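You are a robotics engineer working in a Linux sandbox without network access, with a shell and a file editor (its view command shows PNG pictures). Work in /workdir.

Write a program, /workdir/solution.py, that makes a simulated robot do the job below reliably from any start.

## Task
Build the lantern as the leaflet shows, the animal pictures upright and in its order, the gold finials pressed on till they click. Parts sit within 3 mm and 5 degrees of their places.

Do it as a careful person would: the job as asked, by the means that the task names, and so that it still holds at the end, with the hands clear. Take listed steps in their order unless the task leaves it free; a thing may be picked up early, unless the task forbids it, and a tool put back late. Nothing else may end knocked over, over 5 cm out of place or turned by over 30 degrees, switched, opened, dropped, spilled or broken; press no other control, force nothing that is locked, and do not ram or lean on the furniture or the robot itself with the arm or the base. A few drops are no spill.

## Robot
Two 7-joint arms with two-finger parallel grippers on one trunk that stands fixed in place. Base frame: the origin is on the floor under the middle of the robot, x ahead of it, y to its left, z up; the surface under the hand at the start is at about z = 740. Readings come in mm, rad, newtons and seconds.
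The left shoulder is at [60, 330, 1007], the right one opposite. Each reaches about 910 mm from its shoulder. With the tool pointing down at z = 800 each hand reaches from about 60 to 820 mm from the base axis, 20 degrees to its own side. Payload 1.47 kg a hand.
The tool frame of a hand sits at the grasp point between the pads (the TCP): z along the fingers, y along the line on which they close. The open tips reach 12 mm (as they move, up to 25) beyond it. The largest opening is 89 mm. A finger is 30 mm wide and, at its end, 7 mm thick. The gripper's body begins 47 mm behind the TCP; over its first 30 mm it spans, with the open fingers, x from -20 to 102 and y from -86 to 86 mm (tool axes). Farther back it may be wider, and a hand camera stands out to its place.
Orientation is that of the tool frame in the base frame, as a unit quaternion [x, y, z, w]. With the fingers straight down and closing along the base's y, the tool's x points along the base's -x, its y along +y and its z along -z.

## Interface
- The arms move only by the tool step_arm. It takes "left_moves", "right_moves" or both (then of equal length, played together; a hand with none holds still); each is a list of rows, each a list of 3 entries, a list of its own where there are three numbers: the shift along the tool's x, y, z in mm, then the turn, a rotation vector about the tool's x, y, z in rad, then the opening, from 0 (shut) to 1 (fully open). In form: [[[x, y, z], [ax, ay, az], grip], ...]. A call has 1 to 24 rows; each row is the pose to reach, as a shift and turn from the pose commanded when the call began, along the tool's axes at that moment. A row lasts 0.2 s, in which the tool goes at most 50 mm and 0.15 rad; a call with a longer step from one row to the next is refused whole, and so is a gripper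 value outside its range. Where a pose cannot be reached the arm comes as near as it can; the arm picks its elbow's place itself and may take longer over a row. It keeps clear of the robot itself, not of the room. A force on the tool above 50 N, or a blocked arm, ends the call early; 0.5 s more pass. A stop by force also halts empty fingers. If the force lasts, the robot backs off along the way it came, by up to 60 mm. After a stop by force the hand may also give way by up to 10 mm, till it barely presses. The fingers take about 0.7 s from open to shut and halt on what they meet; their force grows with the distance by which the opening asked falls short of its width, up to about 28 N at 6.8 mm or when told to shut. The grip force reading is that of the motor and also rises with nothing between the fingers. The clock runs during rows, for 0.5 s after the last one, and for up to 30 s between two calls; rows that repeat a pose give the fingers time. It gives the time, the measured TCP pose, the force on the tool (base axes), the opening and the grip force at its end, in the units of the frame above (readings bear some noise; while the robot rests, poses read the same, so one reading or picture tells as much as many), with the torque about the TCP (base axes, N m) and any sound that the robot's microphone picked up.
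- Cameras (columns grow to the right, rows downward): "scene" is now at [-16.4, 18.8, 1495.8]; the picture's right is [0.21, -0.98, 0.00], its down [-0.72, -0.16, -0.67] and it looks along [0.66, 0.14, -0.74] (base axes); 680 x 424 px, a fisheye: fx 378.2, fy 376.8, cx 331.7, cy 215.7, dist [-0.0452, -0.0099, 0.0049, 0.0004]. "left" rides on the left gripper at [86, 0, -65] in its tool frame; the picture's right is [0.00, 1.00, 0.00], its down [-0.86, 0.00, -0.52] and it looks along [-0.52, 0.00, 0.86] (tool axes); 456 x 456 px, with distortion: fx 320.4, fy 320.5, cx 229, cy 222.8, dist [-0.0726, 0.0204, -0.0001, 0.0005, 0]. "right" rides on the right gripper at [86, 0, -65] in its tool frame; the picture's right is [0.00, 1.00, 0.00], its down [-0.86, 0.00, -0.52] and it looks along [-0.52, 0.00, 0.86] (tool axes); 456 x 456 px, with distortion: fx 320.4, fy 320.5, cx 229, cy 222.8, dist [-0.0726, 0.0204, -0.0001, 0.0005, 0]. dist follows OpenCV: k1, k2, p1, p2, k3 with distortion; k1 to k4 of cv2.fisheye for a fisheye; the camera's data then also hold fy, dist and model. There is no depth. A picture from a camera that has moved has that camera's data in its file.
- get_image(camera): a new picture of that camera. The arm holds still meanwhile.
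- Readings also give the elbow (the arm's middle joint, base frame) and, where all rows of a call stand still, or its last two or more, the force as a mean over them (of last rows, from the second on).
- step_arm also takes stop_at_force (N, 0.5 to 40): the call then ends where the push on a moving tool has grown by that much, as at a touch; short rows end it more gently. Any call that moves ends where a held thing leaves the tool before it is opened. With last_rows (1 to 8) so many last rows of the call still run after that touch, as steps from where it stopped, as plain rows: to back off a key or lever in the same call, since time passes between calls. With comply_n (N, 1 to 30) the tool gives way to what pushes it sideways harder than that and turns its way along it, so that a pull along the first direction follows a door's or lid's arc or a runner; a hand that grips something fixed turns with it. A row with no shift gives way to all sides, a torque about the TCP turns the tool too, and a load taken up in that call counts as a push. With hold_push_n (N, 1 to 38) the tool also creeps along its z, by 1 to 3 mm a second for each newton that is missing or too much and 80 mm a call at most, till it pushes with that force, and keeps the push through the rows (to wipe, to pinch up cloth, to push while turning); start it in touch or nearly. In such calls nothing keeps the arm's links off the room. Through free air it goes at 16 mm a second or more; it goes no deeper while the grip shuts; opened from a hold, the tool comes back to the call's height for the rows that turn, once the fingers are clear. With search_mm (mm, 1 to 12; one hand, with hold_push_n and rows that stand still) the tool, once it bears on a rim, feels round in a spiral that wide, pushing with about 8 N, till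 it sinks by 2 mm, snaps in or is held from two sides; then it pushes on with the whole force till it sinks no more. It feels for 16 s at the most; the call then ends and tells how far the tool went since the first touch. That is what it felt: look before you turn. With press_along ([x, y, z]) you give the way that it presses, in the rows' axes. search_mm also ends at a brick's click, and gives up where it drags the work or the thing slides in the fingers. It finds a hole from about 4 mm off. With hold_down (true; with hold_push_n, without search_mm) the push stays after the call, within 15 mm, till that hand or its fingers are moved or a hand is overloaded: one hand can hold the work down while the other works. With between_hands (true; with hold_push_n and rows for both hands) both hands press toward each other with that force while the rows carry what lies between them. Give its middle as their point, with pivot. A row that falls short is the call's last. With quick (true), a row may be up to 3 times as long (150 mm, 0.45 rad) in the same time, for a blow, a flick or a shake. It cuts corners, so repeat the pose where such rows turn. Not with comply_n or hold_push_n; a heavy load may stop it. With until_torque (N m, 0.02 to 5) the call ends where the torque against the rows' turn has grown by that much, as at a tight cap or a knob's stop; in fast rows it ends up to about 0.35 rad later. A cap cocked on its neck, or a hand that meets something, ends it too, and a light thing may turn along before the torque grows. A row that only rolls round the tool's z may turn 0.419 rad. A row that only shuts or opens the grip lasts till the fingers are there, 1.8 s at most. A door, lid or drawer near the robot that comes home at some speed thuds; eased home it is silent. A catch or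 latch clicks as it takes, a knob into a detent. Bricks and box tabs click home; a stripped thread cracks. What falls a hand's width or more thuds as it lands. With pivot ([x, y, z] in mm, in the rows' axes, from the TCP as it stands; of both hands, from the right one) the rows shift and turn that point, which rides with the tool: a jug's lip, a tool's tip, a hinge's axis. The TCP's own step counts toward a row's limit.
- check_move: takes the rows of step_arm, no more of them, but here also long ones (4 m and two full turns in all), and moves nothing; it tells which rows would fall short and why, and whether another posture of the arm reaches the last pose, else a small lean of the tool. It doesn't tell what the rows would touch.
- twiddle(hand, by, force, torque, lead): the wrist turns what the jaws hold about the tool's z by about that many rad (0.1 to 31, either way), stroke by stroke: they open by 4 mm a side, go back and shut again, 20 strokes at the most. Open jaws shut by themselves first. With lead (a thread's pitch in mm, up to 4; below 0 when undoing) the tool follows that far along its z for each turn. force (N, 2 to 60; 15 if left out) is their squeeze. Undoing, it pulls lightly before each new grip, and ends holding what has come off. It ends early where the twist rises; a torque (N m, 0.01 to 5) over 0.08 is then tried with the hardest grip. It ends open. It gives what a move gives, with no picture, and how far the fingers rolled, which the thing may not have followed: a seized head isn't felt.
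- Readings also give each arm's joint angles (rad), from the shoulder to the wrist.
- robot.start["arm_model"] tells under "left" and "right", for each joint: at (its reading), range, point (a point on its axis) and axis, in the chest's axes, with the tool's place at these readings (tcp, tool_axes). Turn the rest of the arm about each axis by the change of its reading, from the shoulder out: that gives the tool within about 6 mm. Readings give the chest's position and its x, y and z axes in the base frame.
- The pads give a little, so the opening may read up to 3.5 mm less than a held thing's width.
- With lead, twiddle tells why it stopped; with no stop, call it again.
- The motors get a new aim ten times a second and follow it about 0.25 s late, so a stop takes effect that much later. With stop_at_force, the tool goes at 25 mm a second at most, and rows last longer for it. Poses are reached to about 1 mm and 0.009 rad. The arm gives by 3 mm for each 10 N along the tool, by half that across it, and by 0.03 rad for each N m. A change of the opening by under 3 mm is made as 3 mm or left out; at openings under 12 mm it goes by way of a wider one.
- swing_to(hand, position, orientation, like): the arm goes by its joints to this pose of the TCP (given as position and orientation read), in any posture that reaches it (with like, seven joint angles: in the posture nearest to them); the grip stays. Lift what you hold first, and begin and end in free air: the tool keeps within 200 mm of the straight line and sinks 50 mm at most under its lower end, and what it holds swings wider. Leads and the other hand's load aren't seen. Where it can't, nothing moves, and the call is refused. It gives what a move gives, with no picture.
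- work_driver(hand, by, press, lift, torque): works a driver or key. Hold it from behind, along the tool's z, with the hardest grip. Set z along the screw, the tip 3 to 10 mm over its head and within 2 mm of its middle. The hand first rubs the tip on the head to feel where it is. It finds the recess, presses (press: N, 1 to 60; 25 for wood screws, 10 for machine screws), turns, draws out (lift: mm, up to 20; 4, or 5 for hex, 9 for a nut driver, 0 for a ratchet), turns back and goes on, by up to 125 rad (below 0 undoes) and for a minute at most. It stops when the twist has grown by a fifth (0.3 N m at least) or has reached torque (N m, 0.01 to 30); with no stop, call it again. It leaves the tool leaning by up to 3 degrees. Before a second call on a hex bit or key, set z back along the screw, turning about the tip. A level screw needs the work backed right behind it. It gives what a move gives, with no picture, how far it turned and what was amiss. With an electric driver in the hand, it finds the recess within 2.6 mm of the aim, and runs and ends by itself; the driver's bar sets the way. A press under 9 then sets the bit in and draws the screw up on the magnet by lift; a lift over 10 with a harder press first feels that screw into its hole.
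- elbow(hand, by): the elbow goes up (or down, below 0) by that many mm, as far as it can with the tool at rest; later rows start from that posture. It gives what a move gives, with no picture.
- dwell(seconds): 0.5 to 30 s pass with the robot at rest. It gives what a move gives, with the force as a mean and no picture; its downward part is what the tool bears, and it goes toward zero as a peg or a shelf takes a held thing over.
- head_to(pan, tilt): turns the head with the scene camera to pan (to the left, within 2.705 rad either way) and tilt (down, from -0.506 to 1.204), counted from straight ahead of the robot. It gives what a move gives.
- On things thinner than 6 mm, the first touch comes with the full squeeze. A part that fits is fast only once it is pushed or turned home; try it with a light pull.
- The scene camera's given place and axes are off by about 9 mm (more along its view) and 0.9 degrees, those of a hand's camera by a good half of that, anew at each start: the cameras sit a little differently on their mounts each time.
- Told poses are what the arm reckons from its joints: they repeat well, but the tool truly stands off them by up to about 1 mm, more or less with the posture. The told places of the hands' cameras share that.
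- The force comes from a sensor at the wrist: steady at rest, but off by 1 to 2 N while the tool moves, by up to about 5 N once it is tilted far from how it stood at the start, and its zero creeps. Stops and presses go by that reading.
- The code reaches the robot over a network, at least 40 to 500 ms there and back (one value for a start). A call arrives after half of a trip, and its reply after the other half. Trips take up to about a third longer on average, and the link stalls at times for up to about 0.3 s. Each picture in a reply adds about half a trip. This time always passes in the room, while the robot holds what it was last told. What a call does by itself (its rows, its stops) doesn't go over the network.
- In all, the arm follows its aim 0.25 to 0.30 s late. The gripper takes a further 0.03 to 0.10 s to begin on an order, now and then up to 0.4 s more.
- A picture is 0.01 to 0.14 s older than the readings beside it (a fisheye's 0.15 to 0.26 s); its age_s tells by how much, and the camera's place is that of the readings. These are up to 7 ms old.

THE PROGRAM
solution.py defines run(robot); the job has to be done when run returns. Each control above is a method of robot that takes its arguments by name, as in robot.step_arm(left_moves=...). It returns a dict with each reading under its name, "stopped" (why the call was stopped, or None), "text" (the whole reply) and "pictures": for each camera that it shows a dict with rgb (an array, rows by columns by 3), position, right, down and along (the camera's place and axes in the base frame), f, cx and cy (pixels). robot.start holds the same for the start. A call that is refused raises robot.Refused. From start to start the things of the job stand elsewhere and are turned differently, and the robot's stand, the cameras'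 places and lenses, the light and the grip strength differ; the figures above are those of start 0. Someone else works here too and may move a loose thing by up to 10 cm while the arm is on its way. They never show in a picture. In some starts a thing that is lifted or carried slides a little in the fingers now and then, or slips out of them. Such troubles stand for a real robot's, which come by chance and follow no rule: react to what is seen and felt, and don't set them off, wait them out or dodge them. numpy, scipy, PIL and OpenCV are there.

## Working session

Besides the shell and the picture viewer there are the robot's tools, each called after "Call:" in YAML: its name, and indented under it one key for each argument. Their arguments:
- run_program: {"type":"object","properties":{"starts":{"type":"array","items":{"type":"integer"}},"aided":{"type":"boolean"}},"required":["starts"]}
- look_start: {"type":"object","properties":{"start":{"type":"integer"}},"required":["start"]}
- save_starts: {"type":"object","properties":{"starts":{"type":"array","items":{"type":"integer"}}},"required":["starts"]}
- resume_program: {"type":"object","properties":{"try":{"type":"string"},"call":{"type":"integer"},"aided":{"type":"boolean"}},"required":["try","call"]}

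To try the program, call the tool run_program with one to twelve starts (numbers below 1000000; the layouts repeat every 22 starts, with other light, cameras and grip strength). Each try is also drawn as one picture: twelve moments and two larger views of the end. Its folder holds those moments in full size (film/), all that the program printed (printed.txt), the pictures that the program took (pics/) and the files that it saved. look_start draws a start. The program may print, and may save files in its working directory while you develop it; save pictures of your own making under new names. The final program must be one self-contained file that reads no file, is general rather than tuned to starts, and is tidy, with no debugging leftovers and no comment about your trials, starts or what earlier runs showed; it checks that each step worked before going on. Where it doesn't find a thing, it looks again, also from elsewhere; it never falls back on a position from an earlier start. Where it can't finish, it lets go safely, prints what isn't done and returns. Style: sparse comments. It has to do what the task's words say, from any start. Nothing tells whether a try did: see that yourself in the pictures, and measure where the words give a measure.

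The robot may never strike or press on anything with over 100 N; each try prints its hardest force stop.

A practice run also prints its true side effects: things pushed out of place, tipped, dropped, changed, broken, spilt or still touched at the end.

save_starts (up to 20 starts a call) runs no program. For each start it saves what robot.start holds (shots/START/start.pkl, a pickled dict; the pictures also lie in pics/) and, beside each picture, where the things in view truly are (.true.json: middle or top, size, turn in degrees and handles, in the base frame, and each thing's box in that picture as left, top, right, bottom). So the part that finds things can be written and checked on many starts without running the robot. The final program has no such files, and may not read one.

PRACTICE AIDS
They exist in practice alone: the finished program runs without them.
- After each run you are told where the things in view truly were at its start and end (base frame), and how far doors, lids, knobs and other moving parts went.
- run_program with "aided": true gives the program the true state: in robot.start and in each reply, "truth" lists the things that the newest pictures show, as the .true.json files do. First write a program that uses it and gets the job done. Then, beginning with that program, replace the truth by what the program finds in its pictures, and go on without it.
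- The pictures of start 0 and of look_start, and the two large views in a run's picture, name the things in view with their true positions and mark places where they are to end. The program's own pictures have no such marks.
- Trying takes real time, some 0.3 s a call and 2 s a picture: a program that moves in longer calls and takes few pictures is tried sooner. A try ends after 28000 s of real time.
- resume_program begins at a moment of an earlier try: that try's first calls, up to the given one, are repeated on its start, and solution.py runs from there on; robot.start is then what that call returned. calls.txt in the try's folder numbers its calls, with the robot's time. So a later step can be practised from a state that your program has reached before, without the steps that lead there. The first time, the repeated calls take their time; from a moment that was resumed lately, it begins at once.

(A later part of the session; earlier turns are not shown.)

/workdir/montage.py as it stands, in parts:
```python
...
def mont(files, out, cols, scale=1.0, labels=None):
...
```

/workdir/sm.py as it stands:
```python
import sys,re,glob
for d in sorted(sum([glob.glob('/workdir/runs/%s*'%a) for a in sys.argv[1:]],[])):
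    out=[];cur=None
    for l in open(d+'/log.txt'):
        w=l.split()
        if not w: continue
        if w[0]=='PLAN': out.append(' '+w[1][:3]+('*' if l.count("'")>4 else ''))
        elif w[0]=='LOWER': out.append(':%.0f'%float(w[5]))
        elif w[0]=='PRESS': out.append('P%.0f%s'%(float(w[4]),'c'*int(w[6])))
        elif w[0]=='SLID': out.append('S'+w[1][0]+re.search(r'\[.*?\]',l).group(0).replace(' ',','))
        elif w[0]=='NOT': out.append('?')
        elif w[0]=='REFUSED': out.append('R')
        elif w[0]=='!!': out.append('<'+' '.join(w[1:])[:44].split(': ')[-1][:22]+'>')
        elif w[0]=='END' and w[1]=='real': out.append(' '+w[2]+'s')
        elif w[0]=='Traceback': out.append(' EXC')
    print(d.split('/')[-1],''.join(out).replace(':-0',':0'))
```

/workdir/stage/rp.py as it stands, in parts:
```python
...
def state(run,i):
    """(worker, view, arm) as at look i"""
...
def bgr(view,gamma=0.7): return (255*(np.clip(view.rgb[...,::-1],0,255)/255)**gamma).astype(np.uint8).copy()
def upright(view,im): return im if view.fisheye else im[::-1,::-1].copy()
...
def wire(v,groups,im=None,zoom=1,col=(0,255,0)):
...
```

Call:
run_program:
  starts: [8812,8813,8814,8815,8816,8817,8818,8819,8820,8821,8802,8803]

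```text
start 8812: the program ran to its end; ended at 628 s after 348 calls; force stops 0; side effects: none; picture: runs/052_start8812/film.png
truly, at the start (base frame, mm): electric candle middle [533.0, -188.0, 778.0], turned -28.0 degrees; grooved post middle [731.0, 378.0, 828.0], turned -95.0 degrees; grooved post middle [727.0, 328.0, 828.0], turned -95.0 degrees; grooved post middle [723.0, 278.0, 828.0], turned -95.0 degrees; grooved post middle [719.0, 228.0, 828.0], turned -95.0 degrees; rabbit pane middle [567.0, 656.0, 794.0], turned -92.0 degrees; fret rail middle [366.0, 103.0, 751.0], turned -27.0 degrees; dog pane middle [562.0, 536.0, 794.0], turned -92.0 degrees; fret rail middle [700.0, -232.0, 751.0], turned 82.0 degrees; cat pane middle [622.0, -1.0, 794.0], turned -89.0 degrees; fret rail middle [379.0, -196.0, 751.0], turned -2.0 degrees; bear pane middle [623.0, -121.0, 794.0], turned -89.0 degrees; fret rail middle [705.0, -54.0, 751.0], turned -125.0 degrees; top frame middle [433.0, 329.0, 761.0], turned -92.0 degrees; lantern roof middle [464.0, 496.0, 770.0], turned -87.0 degrees; gold finial middle [469.0, -179.0, 749.0], turned -6.0 degrees
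truly, at the end (base frame, mm): electric candle middle [540.0, 150.0, 788.0], turned 179.0 degrees; grooved post middle [601.0, 141.0, 777.0], turned 150.0 degrees; grooved post middle [488.0, 202.0, 830.0], turned -180.0 degrees; grooved post middle [592.0, 98.0, 830.0], turned 180.0 degrees; grooved post middle [592.0, 202.0, 830.0], turned -180.0 degrees; rabbit pane middle [567.0, 656.0, 794.0], turned -92.0 degrees; fret rail middle [366.0, 103.0, 751.0], turned -27.0 degrees; dog pane middle [562.0, 536.0, 794.0], turned -92.0 degrees; fret rail middle [700.0, -232.0, 751.0], turned 82.0 degrees; cat pane middle [622.0, -1.0, 794.0], turned -89.0 degrees; fret rail middle [379.0, -196.0, 751.0], turned -2.0 degrees; bear pane middle [623.0, -121.0, 794.0], turned -89.0 degrees; fret rail middle [705.0, -54.0, 751.0], turned -125.0 degrees; top frame middle [433.0, 329.0, 761.0], turned -92.0 degrees; lantern roof middle [464.0, 496.0, 770.0], turned -87.0 degrees; gold finial middle [469.0, -179.0, 749.0], turned -6.0 degrees
post: it went astray
post: it lies otherwise than it seemed
post: no grip can stand it up
post: it lies otherwise than it seemed
post: no grip can stand it up
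post: no grip can stand it up
post: no grip can stand it up
post: no grip can stand it up
post: no grip can stand it up
post: no grip can stand it up
post: no grip can stand it up
post: no grip can stand it up
post: it lies otherwise than it seemed
post: it lies otherwise than it seemed
giving up: it lies otherwise than it seemed
not built in: 1 x post, 1 x rabbit, 1 x dog, 1 x cat, 1 x bear, 4 x rail, 1 x frame, 4 x finial, 1 x roof

start 8813: the program ran to its end; ended at 1361 s after 573 calls; force stops 0; side effects: none; picture: runs/052_start8813/film.png
truly, at the start (base frame, mm): electric candle middle [726.0, 206.0, 778.0], turned 18.0 degrees; grooved post middle [725.0, 426.0, 828.0], turned -108.0 degrees; grooved post middle [710.0, 378.0, 828.0], turned -108.0 degrees; grooved post middle [694.0, 330.0, 828.0], turned -108.0 degrees; grooved post middle [679.0, 283.0, 828.0], turned -108.0 degrees; rabbit pane middle [636.0, 665.0, 794.0], turned -114.0 degrees; fret rail middle [482.0, -6.0, 751.0], turned 16.0 degrees; dog pane middle [588.0, 555.0, 794.0], turned -114.0 degrees; fret rail middle [742.0, 104.0, 751.0], turned -88.0 degrees; cat pane middle [663.0, -50.0, 794.0], turned -90.0 degrees; fret rail middle [420.0, -107.0, 751.0], turned 11.0 degrees; bear pane middle [663.0, -170.0, 794.0], turned -90.0 degrees; fret rail middle [591.0, 13.0, 751.0], turned -108.0 degrees; top frame middle [434.0, 387.0, 761.0], turned -99.0 degrees; lantern roof middle [396.0, 533.0, 770.0], turned -165.0 degrees; gold finial middle [369.0, 254.0, 749.0], turned -49.0 degrees
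truly, at the end (base frame, mm): grooved post middle [488.0, 148.0, 830.0], turned 179.0 degrees; grooved post middle [488.0, 252.0, 830.0], turned -180.0 degrees; grooved post middle [592.0, 148.0, 830.0], turned -180.0 degrees; grooved post middle [592.0, 252.0, 830.0], turned 180.0 degrees; rabbit pane middle [488.0, 200.0, 816.0], turned -90.0 degrees; fret rail middle [488.0, 200.0, 875.0], turned 90.0 degrees; dog pane middle [541.0, 147.0, 816.0], turned 0.0 degrees; cat pane middle [592.0, 200.0, 816.0], turned -90.0 degrees; top frame middle [540.0, 200.0, 892.0], turned 0.0 degrees; lantern roof middle [540.0, 200.0, 919.0], turned -180.0 degrees; gold finial middle [592.0, 252.0, 910.0], turned 31.0 degrees; gold finial middle [488.0, 252.0, 910.0], turned 122.0 degrees; gold finial middle [488.0, 148.0, 910.0], turned -136.0 degrees; gold finial middle [592.0, 148.0, 910.0], turned -91.0 degrees; frame rest middle [434.0, 387.0, 748.0], turned -99.0 degrees
the lantern is built

start 8814: the program ran to its end; ended at 1278 s after 624 calls; force stops 0; side effects: none; picture: runs/052_start8814/film.png
truly, at the start (base frame, mm): electric candle middle [664.0, -337.0, 778.0], turned -30.0 degrees; grooved post middle [727.0, 334.0, 828.0], turned -69.0 degrees; grooved post middle [745.0, 287.0, 828.0], turned -69.0 degrees; grooved post middle [763.0, 240.0, 828.0], turned -69.0 degrees; grooved post middle [780.0, 193.0, 828.0], turned -69.0 degrees; rabbit pane middle [693.0, 614.0, 794.0], turned -111.0 degrees; fret rail middle [709.0, 40.0, 751.0], turned -79.0 degrees; dog pane middle [651.0, 502.0, 794.0], turned -111.0 degrees; fret rail middle [437.0, -207.0, 751.0], turned -116.0 degrees; cat pane middle [713.0, -100.0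, 794.0], turned -90.0 degrees; fret rail middle [807.0, 58.0, 751.0], turned 101.0 degrees; bear pane middle [713.0, -220.0, 794.0], turned -90.0 degrees; fret rail middle [433.0, -28.0, 751.0], turned 95.0 degrees; top frame middle [509.0, 337.0, 761.0], turned -90.0 degrees; lantern roof middle [398.0, 512.0, 770.0], turned -58.0 degrees; gold finial middle [522.0, -157.0, 749.0], turned -82.0 degrees
truly, at the end (base frame, mm): grooved post middle [643.0, 202.0, 830.0], turned -180.0 degrees; grooved post middle [642.0, 98.0, 830.0], turned 0.0 degrees; grooved post middle [538.0, 202.0, 830.0], turned 0.0 degrees; grooved post middle [538.0, 98.0, 830.0], turned -90.0 degrees; rabbit pane middle [538.0, 150.0, 816.0], turned -90.0 degrees; fret rail middle [538.0, 150.0, 875.0], turned -90.0 degrees; top frame middle [590.0, 150.0, 892.0], turned 0.0 degrees; lantern roof middle [590.0, 150.0, 920.0], turned -90.0 degrees; gold finial middle [538.0, 98.0, 910.0], turned -135.0 degrees; gold finial middle [642.0, 98.0, 910.0], turned -91.0 degrees; gold finial middle [538.0, 202.0, 910.0], turned 135.0 degrees; gold finial middle [643.0, 202.0, 910.0], turned 105.0 degrees
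rail: the fingers met something on their way down
finial: it lies otherwise than it seemed
the lantern is built

start 8815: the program ran to its end; ended at 1726 s after 843 calls; force stops 0; side effects: none; picture: runs/052_start8815/film.png
truly, at the start (base frame, mm): electric candle middle [649.0, -290.0, 778.0], turned -116.0 degrees; grooved post middle [730.0, 309.0, 828.0], turned -92.0 degrees; grooved post middle [729.0, 259.0, 828.0], turned -92.0 degrees; grooved post middle [727.0, 209.0, 828.0], turned -92.0 degrees; grooved post middle [726.0, 159.0, 828.0], turned -92.0 degrees; rabbit pane middle [677.0, 559.0, 794.0], turned -83.0 degrees; fret rail middle [787.0, -174.0, 751.0], turned -86.0 degrees; dog pane middle [691.0, 439.0, 794.0], turned -83.0 degrees; fret rail middle [523.0, -125.0, 751.0], turned -115.0 degrees; cat pane middle [727.0, -128.0, 794.0], turned -89.0 degrees; fret rail middle [426.0, 50.0, 751.0], turned -135.0 degrees; bear pane middle [729.0, -248.0, 794.0], turned -89.0 degrees; fret rail middle [584.0, -211.0, 751.0], turned -90.0 degrees; top frame middle [469.0, 276.0, 761.0], turned -87.0 degrees; lantern roof middle [563.0, 433.0, 770.0], turned -103.0 degrees; gold finial middle [620.0, -346.0, 749.0], turned -161.0 degrees
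truly, at the end (base frame, mm): electric candle middle [589.0, 100.0, 788.0], turned -149.0 degrees; grooved post middle [538.0, 152.0, 830.0], turned -180.0 degrees; grooved post middle [642.0, 48.0, 830.0], turned 180.0 degrees; grooved post middle [642.0, 152.0, 830.0], turned 180.0 degrees; grooved post middle [538.0, 48.0, 830.0], turned 0.0 degrees; rabbit pane middle [538.0, 100.0, 816.0], turned -90.0 degrees; fret rail middle [787.0, -174.0, 751.0], turned -86.0 degrees; dog pane middle [590.0, 48.0, 816.0], turned -1.0 degrees; fret rail middle [523.0, -125.0, 751.0], turned -115.0 degrees; cat pane middle [642.0, 99.0, 816.0], turned -90.0 degrees; fret rail middle [426.0, 50.0, 751.0], turned -135.0 degrees; bear pane middle [609.0, 273.0, 751.0], turned -150.0 degrees; fret rail middle [584.0, -211.0, 751.0], turned -90.0 degrees; top frame middle [469.0, 276.0, 761.0], turned -87.0 degrees; lantern roof middle [563.0, 433.0, 770.0], turned -103.0 degrees; gold finial middle [556.0, 268.0, 749.0], turned 128.0 degrees
bear: it does not go in
bear: it does not go in
putting it down: it does not go in
bear: there is no place to put it down
bear: it does not go in
putting it down: it does not go in
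bear: there is no place to put it down
bear: it does not go in
putting it down: it does not go in
bear: there is no place to put it down
it slipped out over its place
bear: it went astray
bear: it went astray
bear: it went astray
bear: it went astray
bear: the fingers missed it
bear: it went astray
bear: it went astray
bear: it went astray
bear: it went astray
bear: it went astray
bear: the fingers missed it
bear: it went astray
bear: it went astray
bear: it went astray
bear: the fingers missed it
giving up: the fingers missed it
not built in: 1 x bear, 4 x rail, 1 x frame, 4 x finial, 1 x roof

start 8816: the program ran to its end; ended at 818 s after 444 calls; force stops 0; side effects: none; picture: runs/052_start8816/film.png
truly, at the start (base frame, mm): electric candle middle [571.0, -233.0, 778.0], turned 98.0 degrees; grooved post middle [715.0, 305.0, 828.0], turned -104.0 degrees; grooved post middle [703.0, 257.0, 828.0], turned -104.0 degrees; grooved post middle [690.0, 208.0, 828.0], turned -104.0 degrees; grooved post middle [678.0, 160.0, 828.0], turned -104.0 degrees; rabbit pane middle [642.0, 587.0, 794.0], turned -87.0 degrees; fret rail middle [397.0, -97.0, 751.0], turned 23.0 degrees; dog pane middle [647.0, 467.0, 794.0], turned -87.0 degrees; fret rail middle [522.0, -62.0, 751.0], turned -117.0 degrees; cat pane middle [643.0, -169.0, 794.0], turned -82.0 degrees; fret rail middle [389.0, 162.0, 751.0], turned -69.0 degrees; bear pane middle [660.0, -288.0, 794.0], turned -82.0 degrees; fret rail middle [850.0, -191.0, 751.0], turned 82.0 degrees; top frame middle [512.0, 310.0, 761.0], turned -67.0 degrees; lantern roof middle [459.0, 620.0, 770.0], turned -48.0 degrees; gold finial middle [439.0, -370.0, 749.0], turned 133.0 degrees
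truly, at the end (base frame, mm): electric candle middle [540.0, 99.0, 788.0], turned -22.0 degrees; grooved post middle [488.0, 48.0, 830.0], turned 180.0 degrees; grooved post middle [488.0, 152.0, 830.0], turned -180.0 degrees; grooved post middle [592.0, 48.0, 830.0], turned -180.0 degrees; grooved post middle [592.0, 152.0, 830.0], turned 180.0 degrees; rabbit pane middle [488.0, 100.0, 816.0], turned -90.0 degrees; fret rail middle [592.0, 99.0, 875.0], turned -90.0 degrees; dog pane middle [540.0, 48.0, 816.0], turned 0.0 degrees; fret rail middle [488.0, 99.0, 875.0], turned 90.0 degrees; cat pane middle [592.0, 99.0, 816.0], turned -91.0 degrees; fret rail middle [540.0, 47.0, 875.0], turned 0.0 degrees; bear pane middle [541.0, 152.0, 816.0], turned 180.0 degrees; fret rail middle [900.0, -167.0, 751.0], turned 82.0 degrees; top frame middle [512.0, 310.0, 761.0], turned -67.0 degrees; lantern roof middle [459.0, 620.0, 770.0], turned -48.0 degrees; gold finial middle [439.0, -370.0, 749.0], turned 133.0 degrees
rail: the fingers missed it
rail: it went astray
rail: no grip reaches it
rail: no grip reaches it
rail: no grip reaches it
rail: no grip reaches it
rail: no grip reaches it
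rail: no grip reaches it
rail: no grip reaches it
rail: no grip reaches it
rail: no grip reaches it
rail: no grip reaches it
rail: no grip reaches it
rail: no grip reaches it
giving up: no grip reaches it
not built in: 1 x rail, 1 x frame, 4 x finial, 1 x roof

start 8817: the program ran to its end; ended at 1195 s after 616 calls; force stops 0; side effects: none; picture: runs/052_start8817/film.png
truly, at the start (base frame, mm): electric candle middle [315.0, -26.0, 778.0], turned -156.0 degrees; grooved post middle [693.0, 270.0, 828.0], turned -95.0 degrees; grooved post middle [688.0, 220.0, 828.0], turned -95.0 degrees; grooved post middle [684.0, 170.0, 828.0], turned -95.0 degrees; grooved post middle [679.0, 120.0, 828.0], turned -95.0 degrees; rabbit pane middle [652.0, 538.0, 794.0], turned -92.0 degrees; fret rail middle [452.0, -237.0, 751.0], turned 135.0 degrees; dog pane middle [649.0, 419.0, 794.0], turned -92.0 degrees; fret rail middle [376.0, -322.0, 751.0], turned 110.0 degrees; cat pane middle [662.0, -201.0, 794.0], turned -88.0 degrees; fret rail middle [443.0, -117.0, 751.0], turned -24.0 degrees; bear pane middle [666.0, -321.0, 794.0], turned -88.0 degrees; fret rail middle [589.0, -364.0, 751.0], turned 101.0 degrees; top frame middle [410.0, 250.0, 761.0], turned -66.0 degrees; lantern roof middle [396.0, 437.0, 770.0], turned 80.0 degrees; gold finial middle [608.0, -244.0, 749.0], turned 168.0 degrees
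truly, at the end (base frame, mm): grooved post middle [488.0, -2.0, 830.0], turned -180.0 degrees; grooved post middle [488.0, 102.0, 830.0], turned -180.0 degrees; grooved post middle [592.0, -2.0, 830.0], turned 180.0 degrees; grooved post middle [592.0, 102.0, 830.0], turned -180.0 degrees; rabbit pane middle [488.0, 50.0, 816.0], turned -90.0 degrees; fret rail middle [488.0, 50.0, 875.0], turned 90.0 degrees; cat pane middle [593.0, 50.0, 816.0], turned 90.0 degrees; top frame middle [541.0, 50.0, 892.0], turned 90.0 degrees; lantern roof middle [541.0, 50.0, 920.0], turned 0.0 degrees; gold finial middle [592.0, 102.0, 910.0], turned 62.0 degrees; gold finial middle [488.0, 102.0, 910.0], turned 135.0 degrees; gold finial middle [592.0, -2.0, 910.0], turned -30.0 degrees; gold finial middle [488.0, -2.0, 910.0], turned -135.0 degrees; pane stand middle [666.0, -261.0, 750.0], turned -88.0 degrees
finial: it lies otherwise than it seemed
finial: it lies otherwise than it seemed
finial: it lies otherwise than it seemed
the lantern is built

start 8818: the program ran to its end; ended at 1236 s after 598 calls; force stops 0; side effects: none; picture: runs/052_start8818/film.png
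truly, at the start (base frame, mm): electric candle middle [442.0, -25.0, 778.0], turned -115.0 degrees; grooved post middle [694.0, 277.0, 828.0], turned -91.0 degrees; grooved post middle [693.0, 227.0, 828.0], turned -91.0 degrees; grooved post middle [692.0, 177.0, 828.0], turned -91.0 degrees; grooved post middle [692.0, 127.0, 828.0], turned -91.0 degrees; rabbit pane middle [655.0, 560.0, 794.0], turned -96.0 degrees; fret rail middle [752.0, -252.0, 751.0], turned 102.0 degrees; dog pane middle [642.0, 440.0, 794.0], turned -96.0 degrees; fret rail middle [385.0, -134.0, 751.0], turned 79.0 degrees; cat pane middle [641.0, -213.0, 794.0], turned -120.0 degrees; fret rail middle [656.0, -39.0, 751.0], turned 19.0 degrees; bear pane middle [580.0, -317.0, 794.0], turned -120.0 degrees; fret rail middle [419.0, -262.0, 751.0], turned 126.0 degrees; top frame middle [500.0, 298.0, 761.0], turned -53.0 degrees; lantern roof middle [499.0, 465.0, 770.0], turned -57.0 degrees; gold finial middle [485.0, -152.0, 749.0], turned -101.0 degrees
truly, at the end (base frame, mm): grooved post middle [488.0, 48.0, 830.0], turned 180.0 degrees; grooved post middle [488.0, 152.0, 830.0], turned -180.0 degrees; grooved post middle [592.0, 48.0, 830.0], turned 180.0 degrees; grooved post middle [592.0, 152.0, 830.0], turned -180.0 degrees; rabbit pane middle [488.0, 99.0, 816.0], turned -89.0 degrees; fret rail middle [488.0, 99.0, 875.0], turned 90.0 degrees; top frame middle [540.0, 100.0, 892.0], turned 0.0 degrees; lantern roof middle [540.0, 100.0, 919.0], turned -90.0 degrees; gold finial middle [592.0, 152.0, 910.0], turned 60.0 degrees; gold finial middle [488.0, 152.0, 910.0], turned 135.0 degrees; gold finial middle [488.0, 48.0, 910.0], turned -136.0 degrees; gold finial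 middle [592.0, 48.0, 910.0], turned -103.0 degrees; pane stand middle [607.0, -263.0, 750.0], turned -121.0 degrees
rail: the left arm fell 69 mm short
finial: it lies otherwise than it seemed
finial: it lies otherwise than it seemed
the lantern is built

start 8819: the program ran to its end; ended at 1382 s after 631 calls; force stops 0; side effects: none; picture: runs/052_start8819/film.png
truly, at the start (base frame, mm): electric candle middle [273.0, -143.0, 778.0], turned 108.0 degrees; grooved post middle [703.0, 292.0, 828.0], turned -78.0 degrees; grooved post middle [713.0, 243.0, 828.0], turned -78.0 degrees; grooved post middle [723.0, 194.0, 828.0], turned -78.0 degrees; grooved post middle [733.0, 145.0, 828.0], turned -78.0 degrees; rabbit pane middle [652.0, 563.0, 794.0], turned -92.0 degrees; fret rail middle [665.0, -86.0, 751.0], turned 39.0 degrees; dog pane middle [647.0, 443.0, 794.0], turned -92.0 degrees; fret rail middle [411.0, -258.0, 751.0], turned -91.0 degrees; cat pane middle [663.0, -200.0, 794.0], turned -90.0 degrees; fret rail middle [554.0, -254.0, 751.0], turned -89.0 degrees; bear pane middle [663.0, -320.0, 794.0], turned -90.0 degrees; fret rail middle [471.0, -111.0, 751.0], turned 121.0 degrees; top frame middle [438.0, 221.0, 761.0], turned -86.0 degrees; lantern roof middle [387.0, 442.0, 770.0], turned 62.0 degrees; gold finial middle [393.0, 76.0, 749.0], turned 168.0 degrees
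truly, at the end (base frame, mm): grooved post middle [488.0, 102.0, 830.0], turned -180.0 degrees; grooved post middle [592.0, -2.0, 830.0], turned 180.0 degrees; grooved post middle [592.0, 102.0, 830.0], turned 180.0 degrees; grooved post middle [488.0, -2.0, 830.0], turned 0.0 degrees; rabbit pane middle [488.0, 50.0, 816.0], turned -90.0 degrees; fret rail middle [488.0, 50.0, 875.0], turned -90.0 degrees; top frame middle [540.0, 50.0, 892.0], turned -90.0 degrees; lantern roof middle [540.0, 50.0, 920.0], turned 0.0 degrees; gold finial middle [488.0, -2.0, 910.0], turned -119.0 degrees; gold finial middle [592.0, -2.0, 910.0], turned -29.0 degrees; gold finial middle [592.0, 102.0, 910.0], turned 61.0 degrees; gold finial middle [488.0, 102.0, 910.0], turned 133.0 degrees; pane stand middle [666.0, -260.0, 750.0], turned -89.0 degrees
rail: it lies otherwise than it seemed
roof: it went astray
the lantern is built

start 8820: the program ran to its end; ended at 1133 s after 570 calls; force stops 0; side effects: none; picture: runs/052_start8820/film.png
truly, at the start (base frame, mm): electric candle middle [420.0, -62.0, 778.0], turned 97.0 degrees; grooved post middle [738.0, 350.0, 828.0], turned -93.0 degrees; grooved post middle [736.0, 300.0, 828.0], turned -93.0 degrees; grooved post middle [734.0, 250.0, 828.0], turned -93.0 degrees; grooved post middle [731.0, 200.0, 828.0], turned -93.0 degrees; rabbit pane middle [645.0, 527.0, 794.0], turned -86.0 degrees; fret rail middle [731.0, 63.0, 751.0], turned -27.0 degrees; dog pane middle [654.0, 408.0, 794.0], turned -86.0 degrees; fret rail middle [509.0, -60.0, 751.0], turned -48.0 degrees; cat pane middle [663.0, -150.0, 794.0], turned -90.0 degrees; fret rail middle [665.0, -36.0, 751.0], turned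 -140.0 degrees; bear pane middle [663.0, -270.0, 794.0], turned -90.0 degrees; fret rail middle [582.0, -100.0, 751.0], turned 99.0 degrees; top frame middle [497.0, 308.0, 761.0], turned -74.0 degrees; lantern roof middle [340.0, 424.0, 770.0], turned -105.0 degrees; gold finial middle [590.0, -216.0, 749.0], turned -15.0 degrees
truly, at the end (base frame, mm): grooved post middle [488.0, 152.0, 830.0], turned -180.0 degrees; grooved post middle [592.0, 48.0, 830.0], turned -180.0 degrees; grooved post middle [592.0, 152.0, 830.0], turned -180.0 degrees; grooved post middle [488.0, 48.0, 830.0], turned 0.0 degrees; rabbit pane middle [488.0, 100.0, 816.0], turned -90.0 degrees; fret rail middle [488.0, 100.0, 875.0], turned -90.0 degrees; top frame middle [540.0, 100.0, 892.0], turned 180.0 degrees; lantern roof middle [541.0, 100.0, 920.0], turned -180.0 degrees; gold finial middle [488.0, 48.0, 910.0], turned -134.0 degrees; gold finial middle [592.0, 152.0, 910.0], turned 29.0 degrees; gold finial middle [488.0, 152.0, 910.0], turned 134.0 degrees; gold finial middle [592.0, 48.0, 910.0], turned -93.0 degrees
the lantern is built

start 8821: the program ran to its end; ended at 1464 s after 627 calls; force stops 0; side effects: none; picture: runs/052_start8821/film.png
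truly, at the start (base frame, mm): electric candle middle [715.0, 111.0, 778.0], turned -142.0 degrees; grooved post middle [685.0, 346.0, 828.0], turned -82.0 degrees; grooved post middle [692.0, 297.0, 828.0], turned -82.0 degrees; grooved post middle [698.0, 247.0, 828.0], turned -82.0 degrees; grooved post middle [705.0, 198.0, 828.0], turned -82.0 degrees; rabbit pane middle [656.0, 588.0, 794.0], turned -97.0 degrees; fret rail middle [343.0, -80.0, 751.0], turned 13.0 degrees; dog pane middle [643.0, 469.0, 794.0], turned -97.0 degrees; fret rail middle [720.0, -72.0, 751.0], turned 105.0 degrees; cat pane middle [601.0, -81.0, 794.0], turned -106.0 degrees; fret rail middle [604.0, -350.0, 751.0], turned -145.0 degrees; bear pane middle [569.0, -196.0, 794.0], turned -106.0 degrees; fret rail middle [414.0, -193.0, 751.0], turned 163.0 degrees; top frame middle [530.0, 345.0, 761.0], turned -90.0 degrees; lantern roof middle [541.0, 548.0, 770.0], turned -174.0 degrees; gold finial middle [622.0, 304.0, 749.0], turned 85.0 degrees
truly, at the end (base frame, mm): grooved post middle [488.0, 98.0, 830.0], turned -180.0 degrees; grooved post middle [488.0, 202.0, 830.0], turned -180.0 degrees; grooved post middle [593.0, 98.0, 830.0], turned -180.0 degrees; grooved post middle [592.0, 202.0, 830.0], turned -180.0 degrees; rabbit pane middle [488.0, 150.0, 816.0], turned -90.0 degrees; cat pane middle [593.0, 150.0, 816.0], turned 90.0 degrees; fret rail middle [488.0, 150.0, 875.0], turned 90.0 degrees; top frame middle [541.0, 150.0, 892.0], turned -90.0 degrees; lantern roof middle [541.0, 150.0, 920.0], turned -180.0 degrees; gold finial middle [593.0, 98.0, 910.0], turned -75.0 degrees; gold finial middle [592.0, 202.0, 910.0], turned 63.0 degrees; gold finial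 middle [488.0, 202.0, 910.0], turned 137.0 degrees; gold finial middle [488.0, 98.0, 910.0], turned -149.0 degrees; pane stand middle [584.0, -138.0, 750.0], turned -107.0 degrees
rail: the fingers missed it
rail: it went astray
finial: it lies otherwise than it seemed
finial: it lies otherwise than it seemed
the lantern is built

start 8802: the program ran to its end; ended at 1211 s after 598 calls; force stops 0; side effects: none; picture: runs/052_start8802/film.png
truly, at the start (base frame, mm): electric candle middle [532.0, -170.0, 778.0], turned -104.0 degrees; grooved post middle [674.0, 440.0, 828.0], turned -76.0 degrees; grooved post middle [687.0, 392.0, 828.0], turned -76.0 degrees; grooved post middle [699.0, 343.0, 828.0], turned -76.0 degrees; grooved post middle [711.0, 295.0, 828.0], turned -76.0 degrees; rabbit pane middle [620.0, 714.0, 794.0], turned -77.0 degrees; fret rail middle [383.0, -38.0, 751.0], turned 113.0 degrees; dog pane middle [648.0, 597.0, 794.0], turned -77.0 degrees; fret rail middle [354.0, -155.0, 751.0], turned -93.0 degrees; cat pane middle [628.0, -46.0, 794.0], turned -78.0 degrees; fret rail middle [520.0, 14.0, 751.0], turned 178.0 degrees; bear pane middle [652.0, -164.0, 794.0], turned -78.0 degrees; fret rail middle [737.0, 73.0, 751.0], turned -86.0 degrees; top frame middle [548.0, 392.0, 761.0], turned -87.0 degrees; lantern roof middle [457.0, 577.0, 770.0], turned 60.0 degrees; gold finial middle [748.0, -110.0, 749.0], turned -165.0 degrees
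truly, at the end (base frame, mm): grooved post middle [488.0, 148.0, 830.0], turned -180.0 degrees; grooved post middle [488.0, 252.0, 830.0], turned -180.0 degrees; grooved post middle [592.0, 148.0, 830.0], turned 180.0 degrees; grooved post middle [592.0, 252.0, 830.0], turned -180.0 degrees; rabbit pane middle [488.0, 200.0, 816.0], turned -90.0 degrees; dog pane middle [541.0, 148.0, 816.0], turned 0.0 degrees; fret rail middle [488.0, 200.0, 875.0], turned -90.0 degrees; top frame middle [540.0, 200.0, 892.0], turned 0.0 degrees; lantern roof middle [540.0, 200.0, 920.0], turned -1.0 degrees; gold finial middle [592.0, 148.0, 910.0], turned -75.0 degrees; gold finial middle [488.0, 148.0, 910.0], turned -135.0 degrees; gold finial middle [592.0, 252.0, 910.0], turned 61.0 degrees; gold finial middle [488.0, 252.0, 910.0], turned -179.0 degrees
finial: it lies otherwise than it seemed
finial: it lies otherwise than it seemed
finial: it lies otherwise than it seemed
the lantern is built

start 8803: the program ran to its end; ended at 444 s after 219 calls; force stops 0; side effects: none; picture: runs/052_start8803/film.png
truly, at the start (base frame, mm): electric candle middle [311.0, -202.0, 778.0], turned -8.0 degrees; grooved post middle [698.0, 324.0, 828.0], turned -90.0 degrees; grooved post middle [697.0, 274.0, 828.0], turned -90.0 degrees; grooved post middle [697.0, 224.0, 828.0], turned -90.0 degrees; grooved post middle [697.0, 174.0, 828.0], turned -90.0 degrees; rabbit pane middle [651.0, 586.0, 794.0], turned -103.0 degrees; fret rail middle [374.0, -22.0, 751.0], turned 80.0 degrees; dog pane middle [624.0, 469.0, 794.0], turned -103.0 degrees; fret rail middle [418.0, -210.0, 751.0], turned -98.0 degrees; cat pane middle [724.0, -166.0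, 794.0], turned -86.0 degrees; fret rail middle [473.0, -47.0, 751.0], turned 38.0 degrees; bear pane middle [731.0, -286.0, 794.0], turned -86.0 degrees; fret rail middle [588.0, -76.0, 751.0], turned -84.0 degrees; top frame middle [477.0, 298.0, 761.0], turned -75.0 degrees; lantern roof middle [457.0, 465.0, 770.0], turned 166.0 degrees; gold finial middle [661.0, 109.0, 749.0], turned -121.0 degrees
truly, at the end (base frame, mm): electric candle middle [540.0, 100.0, 788.0], turned 24.0 degrees; grooved post middle [698.0, 324.0, 828.0], turned -90.0 degrees; grooved post middle [518.0, 222.0, 749.0], turned 13.0 degrees; grooved post middle [592.0, 48.0, 830.0], turned -180.0 degrees; grooved post middle [592.0, 152.0, 830.0], turned -180.0 degrees; rabbit pane middle [651.0, 586.0, 794.0], turned -103.0 degrees; fret rail middle [374.0, -22.0, 751.0], turned 80.0 degrees; dog pane middle [624.0, 469.0, 794.0], turned -103.0 degrees; fret rail middle [418.0, -210.0, 751.0], turned -98.0 degrees; cat pane middle [724.0, -166.0, 794.0], turned -86.0 degrees; fret rail middle [473.0, -47.0, 751.0], turned 38.0 degrees; bear pane middle [731.0, -286.0, 794.0], turned -86.0 degrees; fret rail middle [588.0, -76.0, 751.0], turned -84.0 degrees; top frame middle [477.0, 298.0, 761.0], turned -75.0 degrees; lantern roof middle [457.0, 465.0, 770.0], turned 166.0 degrees; gold finial middle [661.0, 109.0, 749.0], turned -121.0 degrees
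post: it went astray
post: no grip can stand it up
post: no grip can stand it up
post: no grip can stand it up
post: no grip can stand it up
post: no grip can stand it up
post: no grip can stand it up
post: no grip can stand it up
post: no grip can stand it up
post: no grip can stand it up
post: no grip can stand it up
post: no grip can stand it up
post: no grip can stand it up
post: no grip can stand it up
giving up: no grip can stand it up
not built in: 2 x post, 1 x rabbit, 1 x dog, 1 x cat, 1 x bear, 4 x rail, 1 x frame, 4 x finial, 1 x roof
```

```bash
cd /workdir && python3 sm.py 052 | cut -c1-700; tail -12 /tmp/t33.out
```

```text
052_start8802  can:1 pos:0 pos:15 pos:16 pos:1 rab:0 dog:4P-1 cat:0 bea:0 rai:0 rai:0 rai:0 rai:23:0 fra:0 fin*<it lies otherwise than> fin:1P-1c fin*:0:0P-1c fin*<it lies otherwise than> fin*:0:3P-1c fin*<it lies otherwise than> fin:1P-1c roo:0<the lantern is built> 2158s
052_start8803  can:0 pos:17SF[15.8,19.4]:18:2 pos:0 pos<it went astray><stand up post [518. 22><no grip can stand it u><stand up post [518. 22><no grip can stand it u><stand up post [517.2 2><no grip can stand it u><stand up post [517.2 2><no grip can stand it u><stand up post [517.2 2><no grip can stand it u><stand up post [517.7 2><no grip can stand it u><stand up post [517.7 2><no grip can stand it u><stand up post [517.7 2><no grip can stand it u><stand up post [516.5 2><no grip can stand it u><stand up post [516.5 2><no grip can stand it u><stand up post [516.5 2><no grip can stand it u><stand up post [517.5 2><no grip can stand it u><stand up post [517.5 2><no grip can stand it u><no g
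052_start8812  can:0 pos:16 pos:0 pos:16SF[14.3,18.,]:17:0 pos<it went astray><stand up post [626.3 1><it lies otherwise than><stand up post [629.7 1><no grip can stand it u><stand up post [627.6 1><it lies otherwise than><stand up post [599.4 1><no grip can stand it u><stand up post [599.4 1><no grip can stand it u><stand up post [627.1 1><no grip can stand it u><stand up post [627.1 1><no grip can stand it u><stand up post [627.1 1><no grip can stand it u><stand up post [630.9 1><no grip can stand it u><stand up post [630.9 1><no grip can stand it u><stand up post [630.9 1><no grip can stand it u><stand up post [672.7 1><it lies otherwise than><stand up post [665.4 1><it lies otherwise tha
052_start8813  can:0 pos:0 pos:14 pos:0 pos:0 rab:0 dog:0 cat:0 bea*:2 rai:-1 rai:0 rai:0 rai:1 fra:0 fin:1P-1c fin:2P-0c fin:2P-0c fin*:0:1P-1c roo:1<the lantern is built> 2184s
052_start8814  can:0 pos:0 pos:15 pos:0 pos:0 rab:0 dog:0 cat*:0 bea*:0 rai:0 rai:0 rai:0 rai<the fingers met someth> rai:-1 fra:0 fin:1P-0c fin:1P-1c fin:2P-0c fin*<it lies otherwise than> fin*:0:1P-0c roo:1<the lantern is built> 2131s
052_start8815  can:-1 pos:15SF[15.3,18.8]:0 pos:0 pos:15SF[15.1,18.4]:-1 pos:14 rab:0 dog:5P0 cat:0 bea:145:145:144:145:145:144:145:145:144:144:145:145:145:144:145:144:144:145:144:148<it does not go in> bea:148:148:147:148:147:147:148:148:147:147:148:148:148:147:148:147:147:148:147:148<it does not go in>:26:26:25:26:26:25:26:26:26:26:25:25:26:25:25:25:25:26:25:25<it does not go in><there is no place to p> bea:150:151:150:150:150:150:150:150:150:149:151:150:150:150:150:129:130:130:129:131<it does not go in>:26:26:26:26:26:26:26:26:26:26:26:26:26:26:26:26:25:26:26:26<it does not go in><there is no place to p> bea:150:150:150:153:133:133:133:134:132:133:134:133:133:133:133:133:133:134:132:134<i
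052_start8816  can:0 pos:15 pos:23SF[14.,,23.8]:25:23ST[17.3,,9.9]P-0 pos:2 pos:15 rab:0 dog:5P-0 cat:0 bea:0 rai:25:2 rai:0 rai:0 rai<the fingers missed it> rai<it went astray><no grip reaches it><no grip reaches it><no grip reaches it><no grip reaches it><no grip reaches it><no grip reaches it><no grip reaches it><no grip reaches it><no grip reaches it><no grip reaches it><no grip reaches it><no grip reaches it><no grip reaches it><1 x rail, 1 x frame, 4> 1507s
052_start8817  can:0 pos:14SF[11.9,17.5]:14 pos:0 pos:15SF[13.9,16.3]:0 pos:0 rab:0 dog:0 cat:0 bea:0 rai:23:23:0 rai:0 rai:0 rai:0 fra:0 fin:1P-1c fin:1P-1c fin<it lies otherwise than> fin*:0:1P-0c fin*<it lies otherwise than> fin*:0<it lies otherwise than> fin:1P-1c roo:0<the lantern is built> 2117s
052_start8818  can:0 pos:0 pos:0 pos:16SF[13.,,16.9]:17:0 pos:0 rab:0 dog:0 cat:0 bea:0 rai<the left arm fell 69 m> rai:23:0 rai:0 rai:0 rai:0 fra:0 fin:1P-0c fin*:0:1P-0c fin*<it lies otherwise than> finR:1P-1c fin*<it lies otherwise than> fin:1P-1c roo:1<the lantern is built> 2126s
052_start8819  can:-1 pos:0 pos:0 pos:15SF[15.8,19.9]:15 pos:0 rab:0 dog:0 cat:0 bea:0 rai:2 rai<it lies otherwise than> rai:0 rai:0 rai:23:0 fra:0 fin:2P0c fin*:-1:1P-0c fin*:0:2P0c fin*:-1:1P-0c roo<it went astray> roo:0<the lantern is built> 2183s
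052_start8820  can:0 pos:0 pos:0 pos:0 pos:0 rab:0 dog:0 cat:0 bea:0 rai:0 rai:23:0 rai:0 rai:23:0 fra:0 fin:0P-1c fin:0P-1c fin:2P-0c fin*:0:2P-1c roo:0<the lantern is built> 2015s
052_start8821  can:-1 pos:16 pos:14 pos:15 pos:15SF[12.4,18.,]:-1 rab:-1 dog:0 cat:0 bea:-1 rai:-1 rai:0 rai:0 rai<the fingers missed it> rai<it went astray> rai:0 fra:0 fin<it lies otherwise than> fin:1P-0c fin:2P-0c fin<it lies otherwise than> fin*:0:2P-0c fin*:0:0P0c roo:1<the lantern is built> 2326s
10 (540,199) 125s cat l4:5|bea r9:4>l2:1|fin r2:6|fin l0:0>l5:2|fin l6:1>l5:2
11 (589,148) 139s cat r12:5>l11:7|bea r9:2>l2:1|fin l0:0>l2:4|fin r4:1>r2:4|fin r4:1>l5:2|fin l1:14>l5:2
12 (539,150) 695s fin l1:0>l5:2|fin r0:0>r2:4|fin r4:1>l5:2
13 (540,199) 695s bea r9:2>l2:1|fin l5:6|fin r1:0>r2:4|fin l0:0>l5:2
14 (590,149) 263s cat l9:2>r9:0>l2:1|bea r9:2>l2:1|rai l2:5|fin l0:0>l2:4|fin l0:0>r2:4
15 (590,99) 240s cat r5:6|bea r5:6|rai r2:7|fin r0:0>l2:4|fin l0:0>r2:4|fin l3:3>l5:2|fin r7:5>l5:2
16 (539,99) 217s rai r2:7|fin r5:6|fin r0:0>l5:2|fin r3:1>r2:4|fin r9:1>l5:2
17 (540,50) 152s fin r7:1>l5:2
18 (540,100) 193s fin r2:5|fin l0:0>l5:2
19 (539,50) 137s fin l1:0>l5:2|fin r0:0>r5:2
20 (540,99) 240s fin l0:0>l5:2
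21 (539,150) 251s fin l5:6|fin l1:0>r2:4|fin l1:0>l5:2
```

```bash
cd /workdir && f=runs/052_start8815/log.txt; n=$(grep -n "PLAN bear" $f | head -1 | cut -d: -f1); sed -n "$((n-8)),$((n+40))p" $f | cut -c1-180; grep -n "^ look" $f | sed -n 44,60p
```

```text
   265 step_ r 24 5 t552 [642.3 106.3 905. ] F [-0.7 -0.8  0.4] g 2.9  
   266 step_ r 21 5 t557 [642.5 105.7 862.7] F [-0.6 -1.8  0.9] g 2.9 STOP 
 LOWER cat from 156 short -0.0 off [0.8 0. ]
   267 step_ r 1  t558 [642.3 106.7 862.6] F [-0.4 -0.7  0.7] g 14.0  
   268 step_ r 8  t561 [641.9 106.  937.2] F [-0.3 -0.8  0.1] g 14.0  
 look 47 right call 270
 LANTERN 0.89 414 [ 0.  -0.2  0.2] 0.05 deg -> [590.  100.1] 0.10
 FIT shows cat 0.82 113 moved [0.5 0.  0. ] deg [ 0.3 -0.  -0.1] 
PLAN bear [ 727. -247.] -> [590. 152.] ['r5:1.5', 'r5:4.7'] 1s call 270 real 1173
   271 step_ r 2  t565 [642.  106.1 997.7] F [-0.3 -0.7  0.4] g 14.0  
   272 swing r 0  t567 [ 682.3 -241.9  915.2] F [-0.3 -0.7  0.7] g 14.0  
   273 step_ r 1  t569 [ 682.3 -242.   915.2] F [-0.3 -0.8  0.7] g 28.1  
 look 48 right call 275
   276 swing r 0  t573 [ 726.6 -241.7  915. ] F [-0.5 -0.6  0.8] g 28.1  
 look 49 right call 278
 FIT refine bear 0.96 202 moved [-0.6 -1.  -0. ] deg [-1.2 -0.   0.3] 
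 FIT refine bear 0.81 182 moved [-0.  -0.3  0. ] deg [-0.   0.  -0.1] 
   279 step_ r 3  t576 [ 726.9 -242.9  903.8] F [-0.5 -0.8  0.9] g 28.1  
   280 step_ r 13 5 t580 [ 727.4 -242.   839.5] F [-0.4 -0.5  0.8] g 28.1  
   281 step_ r 1  t581 [ 727.3 -242.   839.5] F [-0.4 -0.6  0.8] g 2.9  
   282 step_ r 8  t583 [ 727.4 -241.8  914.7] F [-0.5 -0.8  0.2] g 2.9  
   283 step_ r 2  t585 [ 727.5 -241.8  974.7] F [-0.5 -0.7  0.3] g 2.9  
   284 swing r 0  t589 [ 596.2  152.  1087.5] F [-0.1 -0.4  0.4] g 2.9  
   285 step_ r 2  t591 [ 596.2  152.4 1027.1] F [-0.5  0.4 -0.3] g 2.9  
 look 50 right call 287
 LANTERN 0.93 269 [0.3 0.6 0.2] -0.19 deg -> [590.3 100.7] -0.09
   288 step_ r 4  t595 [ 596.2  152.5 1023.9] F [-0.4  0.3  0.1] g 2.9  
   289 step_ r 24 5 t598 [ 596.5  153.2 1006.3] F [-0.4  0.4  0.9] g 2.9 STOP 
 LOWER bear from 157 short 144.6 off [0.7 0.9]
 MISSED [0. 0.] next [1.2 0. ]
   290 step_ r 4  t600 [ 598.3  152.1 1011.8] F [-0.4  0.3  0.2] g 2.9  
   291 step_ r 24 5 t602 [ 597.   153.1 1006.5] F [-0.4  0.3  1. ] g 2.9 STOP 
 LOWER bear from 145 short 144.8 off [-0.4  1. ]
 MISSED [1.2 0. ] next [-1.2  0. ]
   292 step_ r 4  t604 [ 595.4  152.  1011.2] F [-0.3  0.5  0.3] g 2.9  
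   293 step_ r 24 5 t606 [ 595.   152.9 1006.2] F [-0.5  0.6  1.1] g 2.9 STOP 
 LOWER bear from 145 short 144.5 off [-0.1  0.4]
 MISSED [-1.2  0. ] next [ 0.  -1.5]
   294 step_ r 4  t608 [ 596.8  151.5 1011.3] F [-0.4  0.4  0.2] g 2.9  
   295 step_ r 24 5 t610 [ 596.5  151.5 1006.6] F [-0.3  0.2  1.2] g 2.9 STOP 
 LOWER bear from 144 short 144.9 off [-0.   0.5]
 MISSED [ 0.  -1.5] next [0.  1.5]
   296 step_ r 4  t613 [ 596.   153.5 1010.8] F [-0.3  0.6  0.2] g 2.9  
   297 step_ r 24 5 t615 [ 597.   154.4 1006.4] F [-0.3  0.5  1.5] g 2.9 STOP 
 LOWER bear from 145 short 144.7 off [0.6 0.6]
 MISSED [0.  1.5] next [-1.8 -1. ]
   298 step_ r 4  t617 [ 594.5  151.8 1011.1] F [-0.4  0.4  0.3] g 2.9  
   299 step_ r 24 5 t619 [ 595.1  152.1 1005.9] F [-0.6  0.6  1.6] g 2.9 STOP 
 LOWER bear from 145 short 144.2 off [1.  0.5]
276: look 43 left call 244
284: look 44 right call 251
286: look 45 right call 254
295: look 46 right call 262
304: look 47 right call 270
311: look 48 right call 275
313: look 49 right call 278
323: look 50 right call 287
409: look 51 right call 331
583: look 52 right call 421
757: look 53 right call 511
931: look 54 right call 601
946: look 55 right call 611
961: look 56 left call 622
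963: look 57 left call 625
969: look 58 left call 629
971: look 59 left call 632
```

```bash
cd /workdir && for r in 8812 8803; do f=runs/052_start$r/log.txt; n=$(grep -n "went astray" $f | head -1 | cut -d: -f1); sed -n "$((n-12)),$((n+16))p" $f | cut -c1-180; echo; done; f=runs/052_start8816/log.txt; n=$(grep -n "missed it" $f | head -1 | cut -d: -f1); sed -n "$((n-14)),$((n+24))p" $f | cut -c1-180
```

```text
   160 swing l 0  t299 [ 731.1  377.3 1006.3] F [-0.2  0.4  0. ] g 29.2  
   161 step_ l 2  t300 [730.7 376.8 946.7] F [-0.2  0.3  0. ] g 29.2  
   162 step_ l 1  t302 [731.3 377.9 946.5] F [-0.1  0.4  0.1] g 31.9  
 look 31 left call 164
 FIT refine post 0.95 137 moved [-0.5 -0.5 -0. ] deg [ 0.   0.  -0.2] 
 FIT refine post 0.97 163 moved [ 0.  -0.3 -0. ] deg [ 0.  0. -0.] 
   165 step_ l 3  t305 [730.4 376.1 934.2] F [-0.1  0.3  0.2] g 31.9  
   166 step_ l 13 5 t308 [730.4 376.6 869.7] F [-0.2  0.3  0. ] g 31.9  
   167 step_ l 1  t309 [730.4 376.8 869.9] F [-0.1  0.3  0.5] g 18.1  
   168 step_ l 8  t312 [730.6 376.5 945.1] F [-0.3  0.   0. ] g 18.1  
   169 step_ l 2  t313 [ 729.9  377.3 1005.2] F [-0.4  0.3 -0.4] g 18.1  
   170 swing l 0  t315 [ 646.7  203.1 1047.2] F [-0.3  0.2  0.3] g 0.0 stopped (left hand): the held thing left the tool; the commanded pose is now the measured one heard: thud | s
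!! post: it went astray
   171 swing l 0  t317 [ 641.2  203.5 1056.1] F [-0.5  0.4  0.5] g 0.0  
   172 swing l 0  t318 [ 607.1  211.5 1060.3] F [-0.1  0.4  0.5] g 0.0  
   173 step_ l 1  t319 [ 607.3  211.4 1060.1] F [-0.2  0.3  0.3] g 88.8  
 look 32 left call 175
   176 swing l 0  t323 [ 630.7  318.5 1040.3] F [-0.1  0.2  0.2] g 88.8  
 look 33 left call 178
 find post []
 find post []
 find post []
   179 swing l 0  t329 [ 259.4  539.5 1100.5] F [-0.1  0.1  0.1] g 88.8  
 look 34 scene call 181
   182 swing l 0  t333 [ 372.4  581.5 1090. ] F [-0.5  0.1  0.3] g 88.8  
 look 35 left call 184
   185 swing l 0  t337 [ 627.9  560.2 1090. ] F [-0.2  0.2  0.3] g 88.8  
 look 36 left call 187
   188 swing l 0  t340 [ 664.9  252.6 1089.8] F [-0.3  0.2  0.3] g 88.8  

   137 swing l 0  t284 [ 698.2  275.8 1006.7] F [0.3 0.6 0.8] g 29.3  
   138 step_ l 2  t285 [697.7 275.2 946.4] F [0.2 0.4 0.3] g 29.3  
   139 step_ l 1  t286 [697.6 275.2 946.2] F [0.2 0.2 0.5] g 31.9  
 look 28 left call 141
 FIT refine post 0.95 120 moved [-0.2 -1.7 -0. ] deg [0.  0.  0.1] 
 FIT refine post 0.91 139 moved [ 0.  -0.2 -0. ] deg [ 0.   0.  -0.1] 
   142 step_ l 3  t290 [697.9 273.2 934.4] F [0.5 0.4 0.6] g 31.9  
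   143 step_ l 13 5 t293 [697.3 273.2 871. ] F [0.2 0.1 0.8] g 31.9  
   144 step_ l 1  t294 [697.2 273.2 870.8] F [0.  0.2 0.6] g 17.9  
   145 step_ l 8  t297 [697.1 273.4 945.3] F [-0.2  0.1  0.1] g 17.9  
   146 step_ l 2  t299 [ 696.1  273.1 1004.7] F [0.4 0.  0.3] g 17.9  
   147 swing l 0  t301 [ 584.5  184.4 1046.5] F [-0.4 -1.1  2.8] g 0.0 stopped (left hand): the held thing left the tool; the commanded pose is now the measured one heard: thud | s
!! post: it went astray
   148 swing l 0  t303 [ 546.6  195.5 1060. ] F [-0.1 -0.1  0.6] g 0.0  
   149 step_ l 1  t305 [ 546.8  195.3 1060.3] F [ 0.1 -0.1  0.4] g 88.9  
 look 29 left call 151
   152 swing l 0  t308 [ 576.2  300.9 1041.5] F [0.3 0.4 0.5] g 88.9  
 look 30 left call 154
 find post []
 find post []
 find post [('0.64', 596, 232)]
!! stand up post [518.  220.5 749. ]
!! post: no grip can stand it up
!! stand up post [518.  220.5 749. ]
!! post: no grip can stand it up
   155 swing l 0  t316 [ 658.2  325.1 1060.3] F [0.  0.1 0.6] g 88.9  
 look 31 left call 157
   158 swing l 0  t320 [ 659.   435.4 1040.9] F [0.3 0.2 0.8] g 88.9  
 look 32 left call 160

PLAN rail [ 850. -191.] -> [541. 152.] ['r1:6.3', 'r1:0.0'] 0s call 375 real 1382
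   376 swing l 0  t714 [ 494.5  417.2 1071.4] F [ 0.   0.9 -0.2] g 22.8  
   377 swing l 0  t715 [ 260.3  539.7 1099.8] F [-0.2  0.5  0. ] g 22.8  
   378 swing r 0  t718 [ 666.7 -263.  1039.4] F [-0.5  0.5  0.4] g 13.9  
   379 swing r 0  t720 [ 841.6 -194.   850.5] F [-0.4  0.1  0.4] g 13.9  
   380 step_ r 1  t722 [ 842.5 -194.6  849.2] F [-0.4  0.3  0.6] g 29.9  
 look 62 right call 382
 FIT refine rail 0.68 81 moved [-0.7 -0.7 -0. ] deg [0.  0.  0.2] 
 FIT refine rail 0.90 142 moved [-0.3  0.2 -0. ] deg [ 0.   0.  -0.3] 
   383 step_ r 2  t724 [ 841.3 -193.4  836.9] F [-0.6  0.3  0.3] g 29.9  
   384 step_ r 13 5 t728 [ 841.8 -193.7  775.5] F [-0.5  0.4  0.6] g 29.9  
   385 step_ r 1  t729 [ 841.8 -193.7  775.4] F [-0.3  0.3  0.6] g 0.0  
   386 step_ r 1  t730 [ 841.8 -193.7  775.4] F [-0.5  0.2  0.6] g 29.9  
   387 step_ r 8  t732 [ 841.3 -194.7  850.4] F [-0.1  0.2  0.4] g 29.9  
!! rail: the fingers missed it
PLAN rail [ 849. -191.] -> [541. 152.] ['r2:7.4', 'r2:0.0'] 0s call 387 real 1398
   388 swing r 0  t734 [ 840.3 -195.9  850.1] F [-0.4  0.1  0.3] g 29.9  
 look 63 right call 390
 FIT refine rail 0.00 0 moved [0. 0. 0.] deg [0. 0. 0.] 
 FIT refine rail 0.11 16 moved [-0.1 -0.2 -0. ] deg [ 0.   0.  -0.1] 
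!! rail: it went astray
   391 swing r 0  t738 [ 809.7 -197.8 1060.3] F [-0.3  0.5  0.5] g 29.9  
   392 step_ r 1  t740 [ 809.6 -197.7 1060.4] F [-0.2  0.2  0.6] g 88.7  
 look 64 right call 394
   395 swing r 0  t743 [ 791.   -91.1 1040.6] F [-0.6 -0.1  0.5] g 88.7  
 look 65 right call 397
 find rail [('0.40', 902, -166)]
 find rail []
!! rail: no grip reaches it
   398 swing r 0  t749 [ 797.6 -186.  1044. ] F [-0.5  0.   0.6] g 88.7  
 look 66 right call 400
   401 swing r 0  t752 [ 779.6  -81.  1025.9] F [-0.6 -0.5  0.5] g 88.7  
 look 67 right call 403
 find rail [('0.27', 901, -166)]
 find rail [('0.06', 893, -162)]
!! rail: no grip reaches it
!! rail: no grip reaches it
!! rail: no grip reaches it
   404 swing r 0  t758 [ 796.7 -184.7 1044.2] F [-0.3  0.2  0.7] g 88.7  
```

```bash
cd /workdir/stage && cat > t34.py <<'EOF'
from rp import *
ims=[]
for run,i in (('052_start8815',49),('052_start8815',50),('052_start8815',51),('052_start8812',32),('052_start8803',29),('052_start8816',64)):
    w,v,a=state(run,i); im=cv2.resize(bgr(v),None,fx=1.4,fy=1.4,interpolation=cv2.INTER_CUBIC)
    if a.part: im=wire(v,[(a.part.shape.blocks,a.part.T)],im,1.4)
    ims.append(upright(v,im))
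mont(ims,'/workdir/pics/t.png',3,labels=['8815-49','8815-50','8815-51','8812','8803','8816'])
EOF
python3 t34.py
```

```text
(no output)
```

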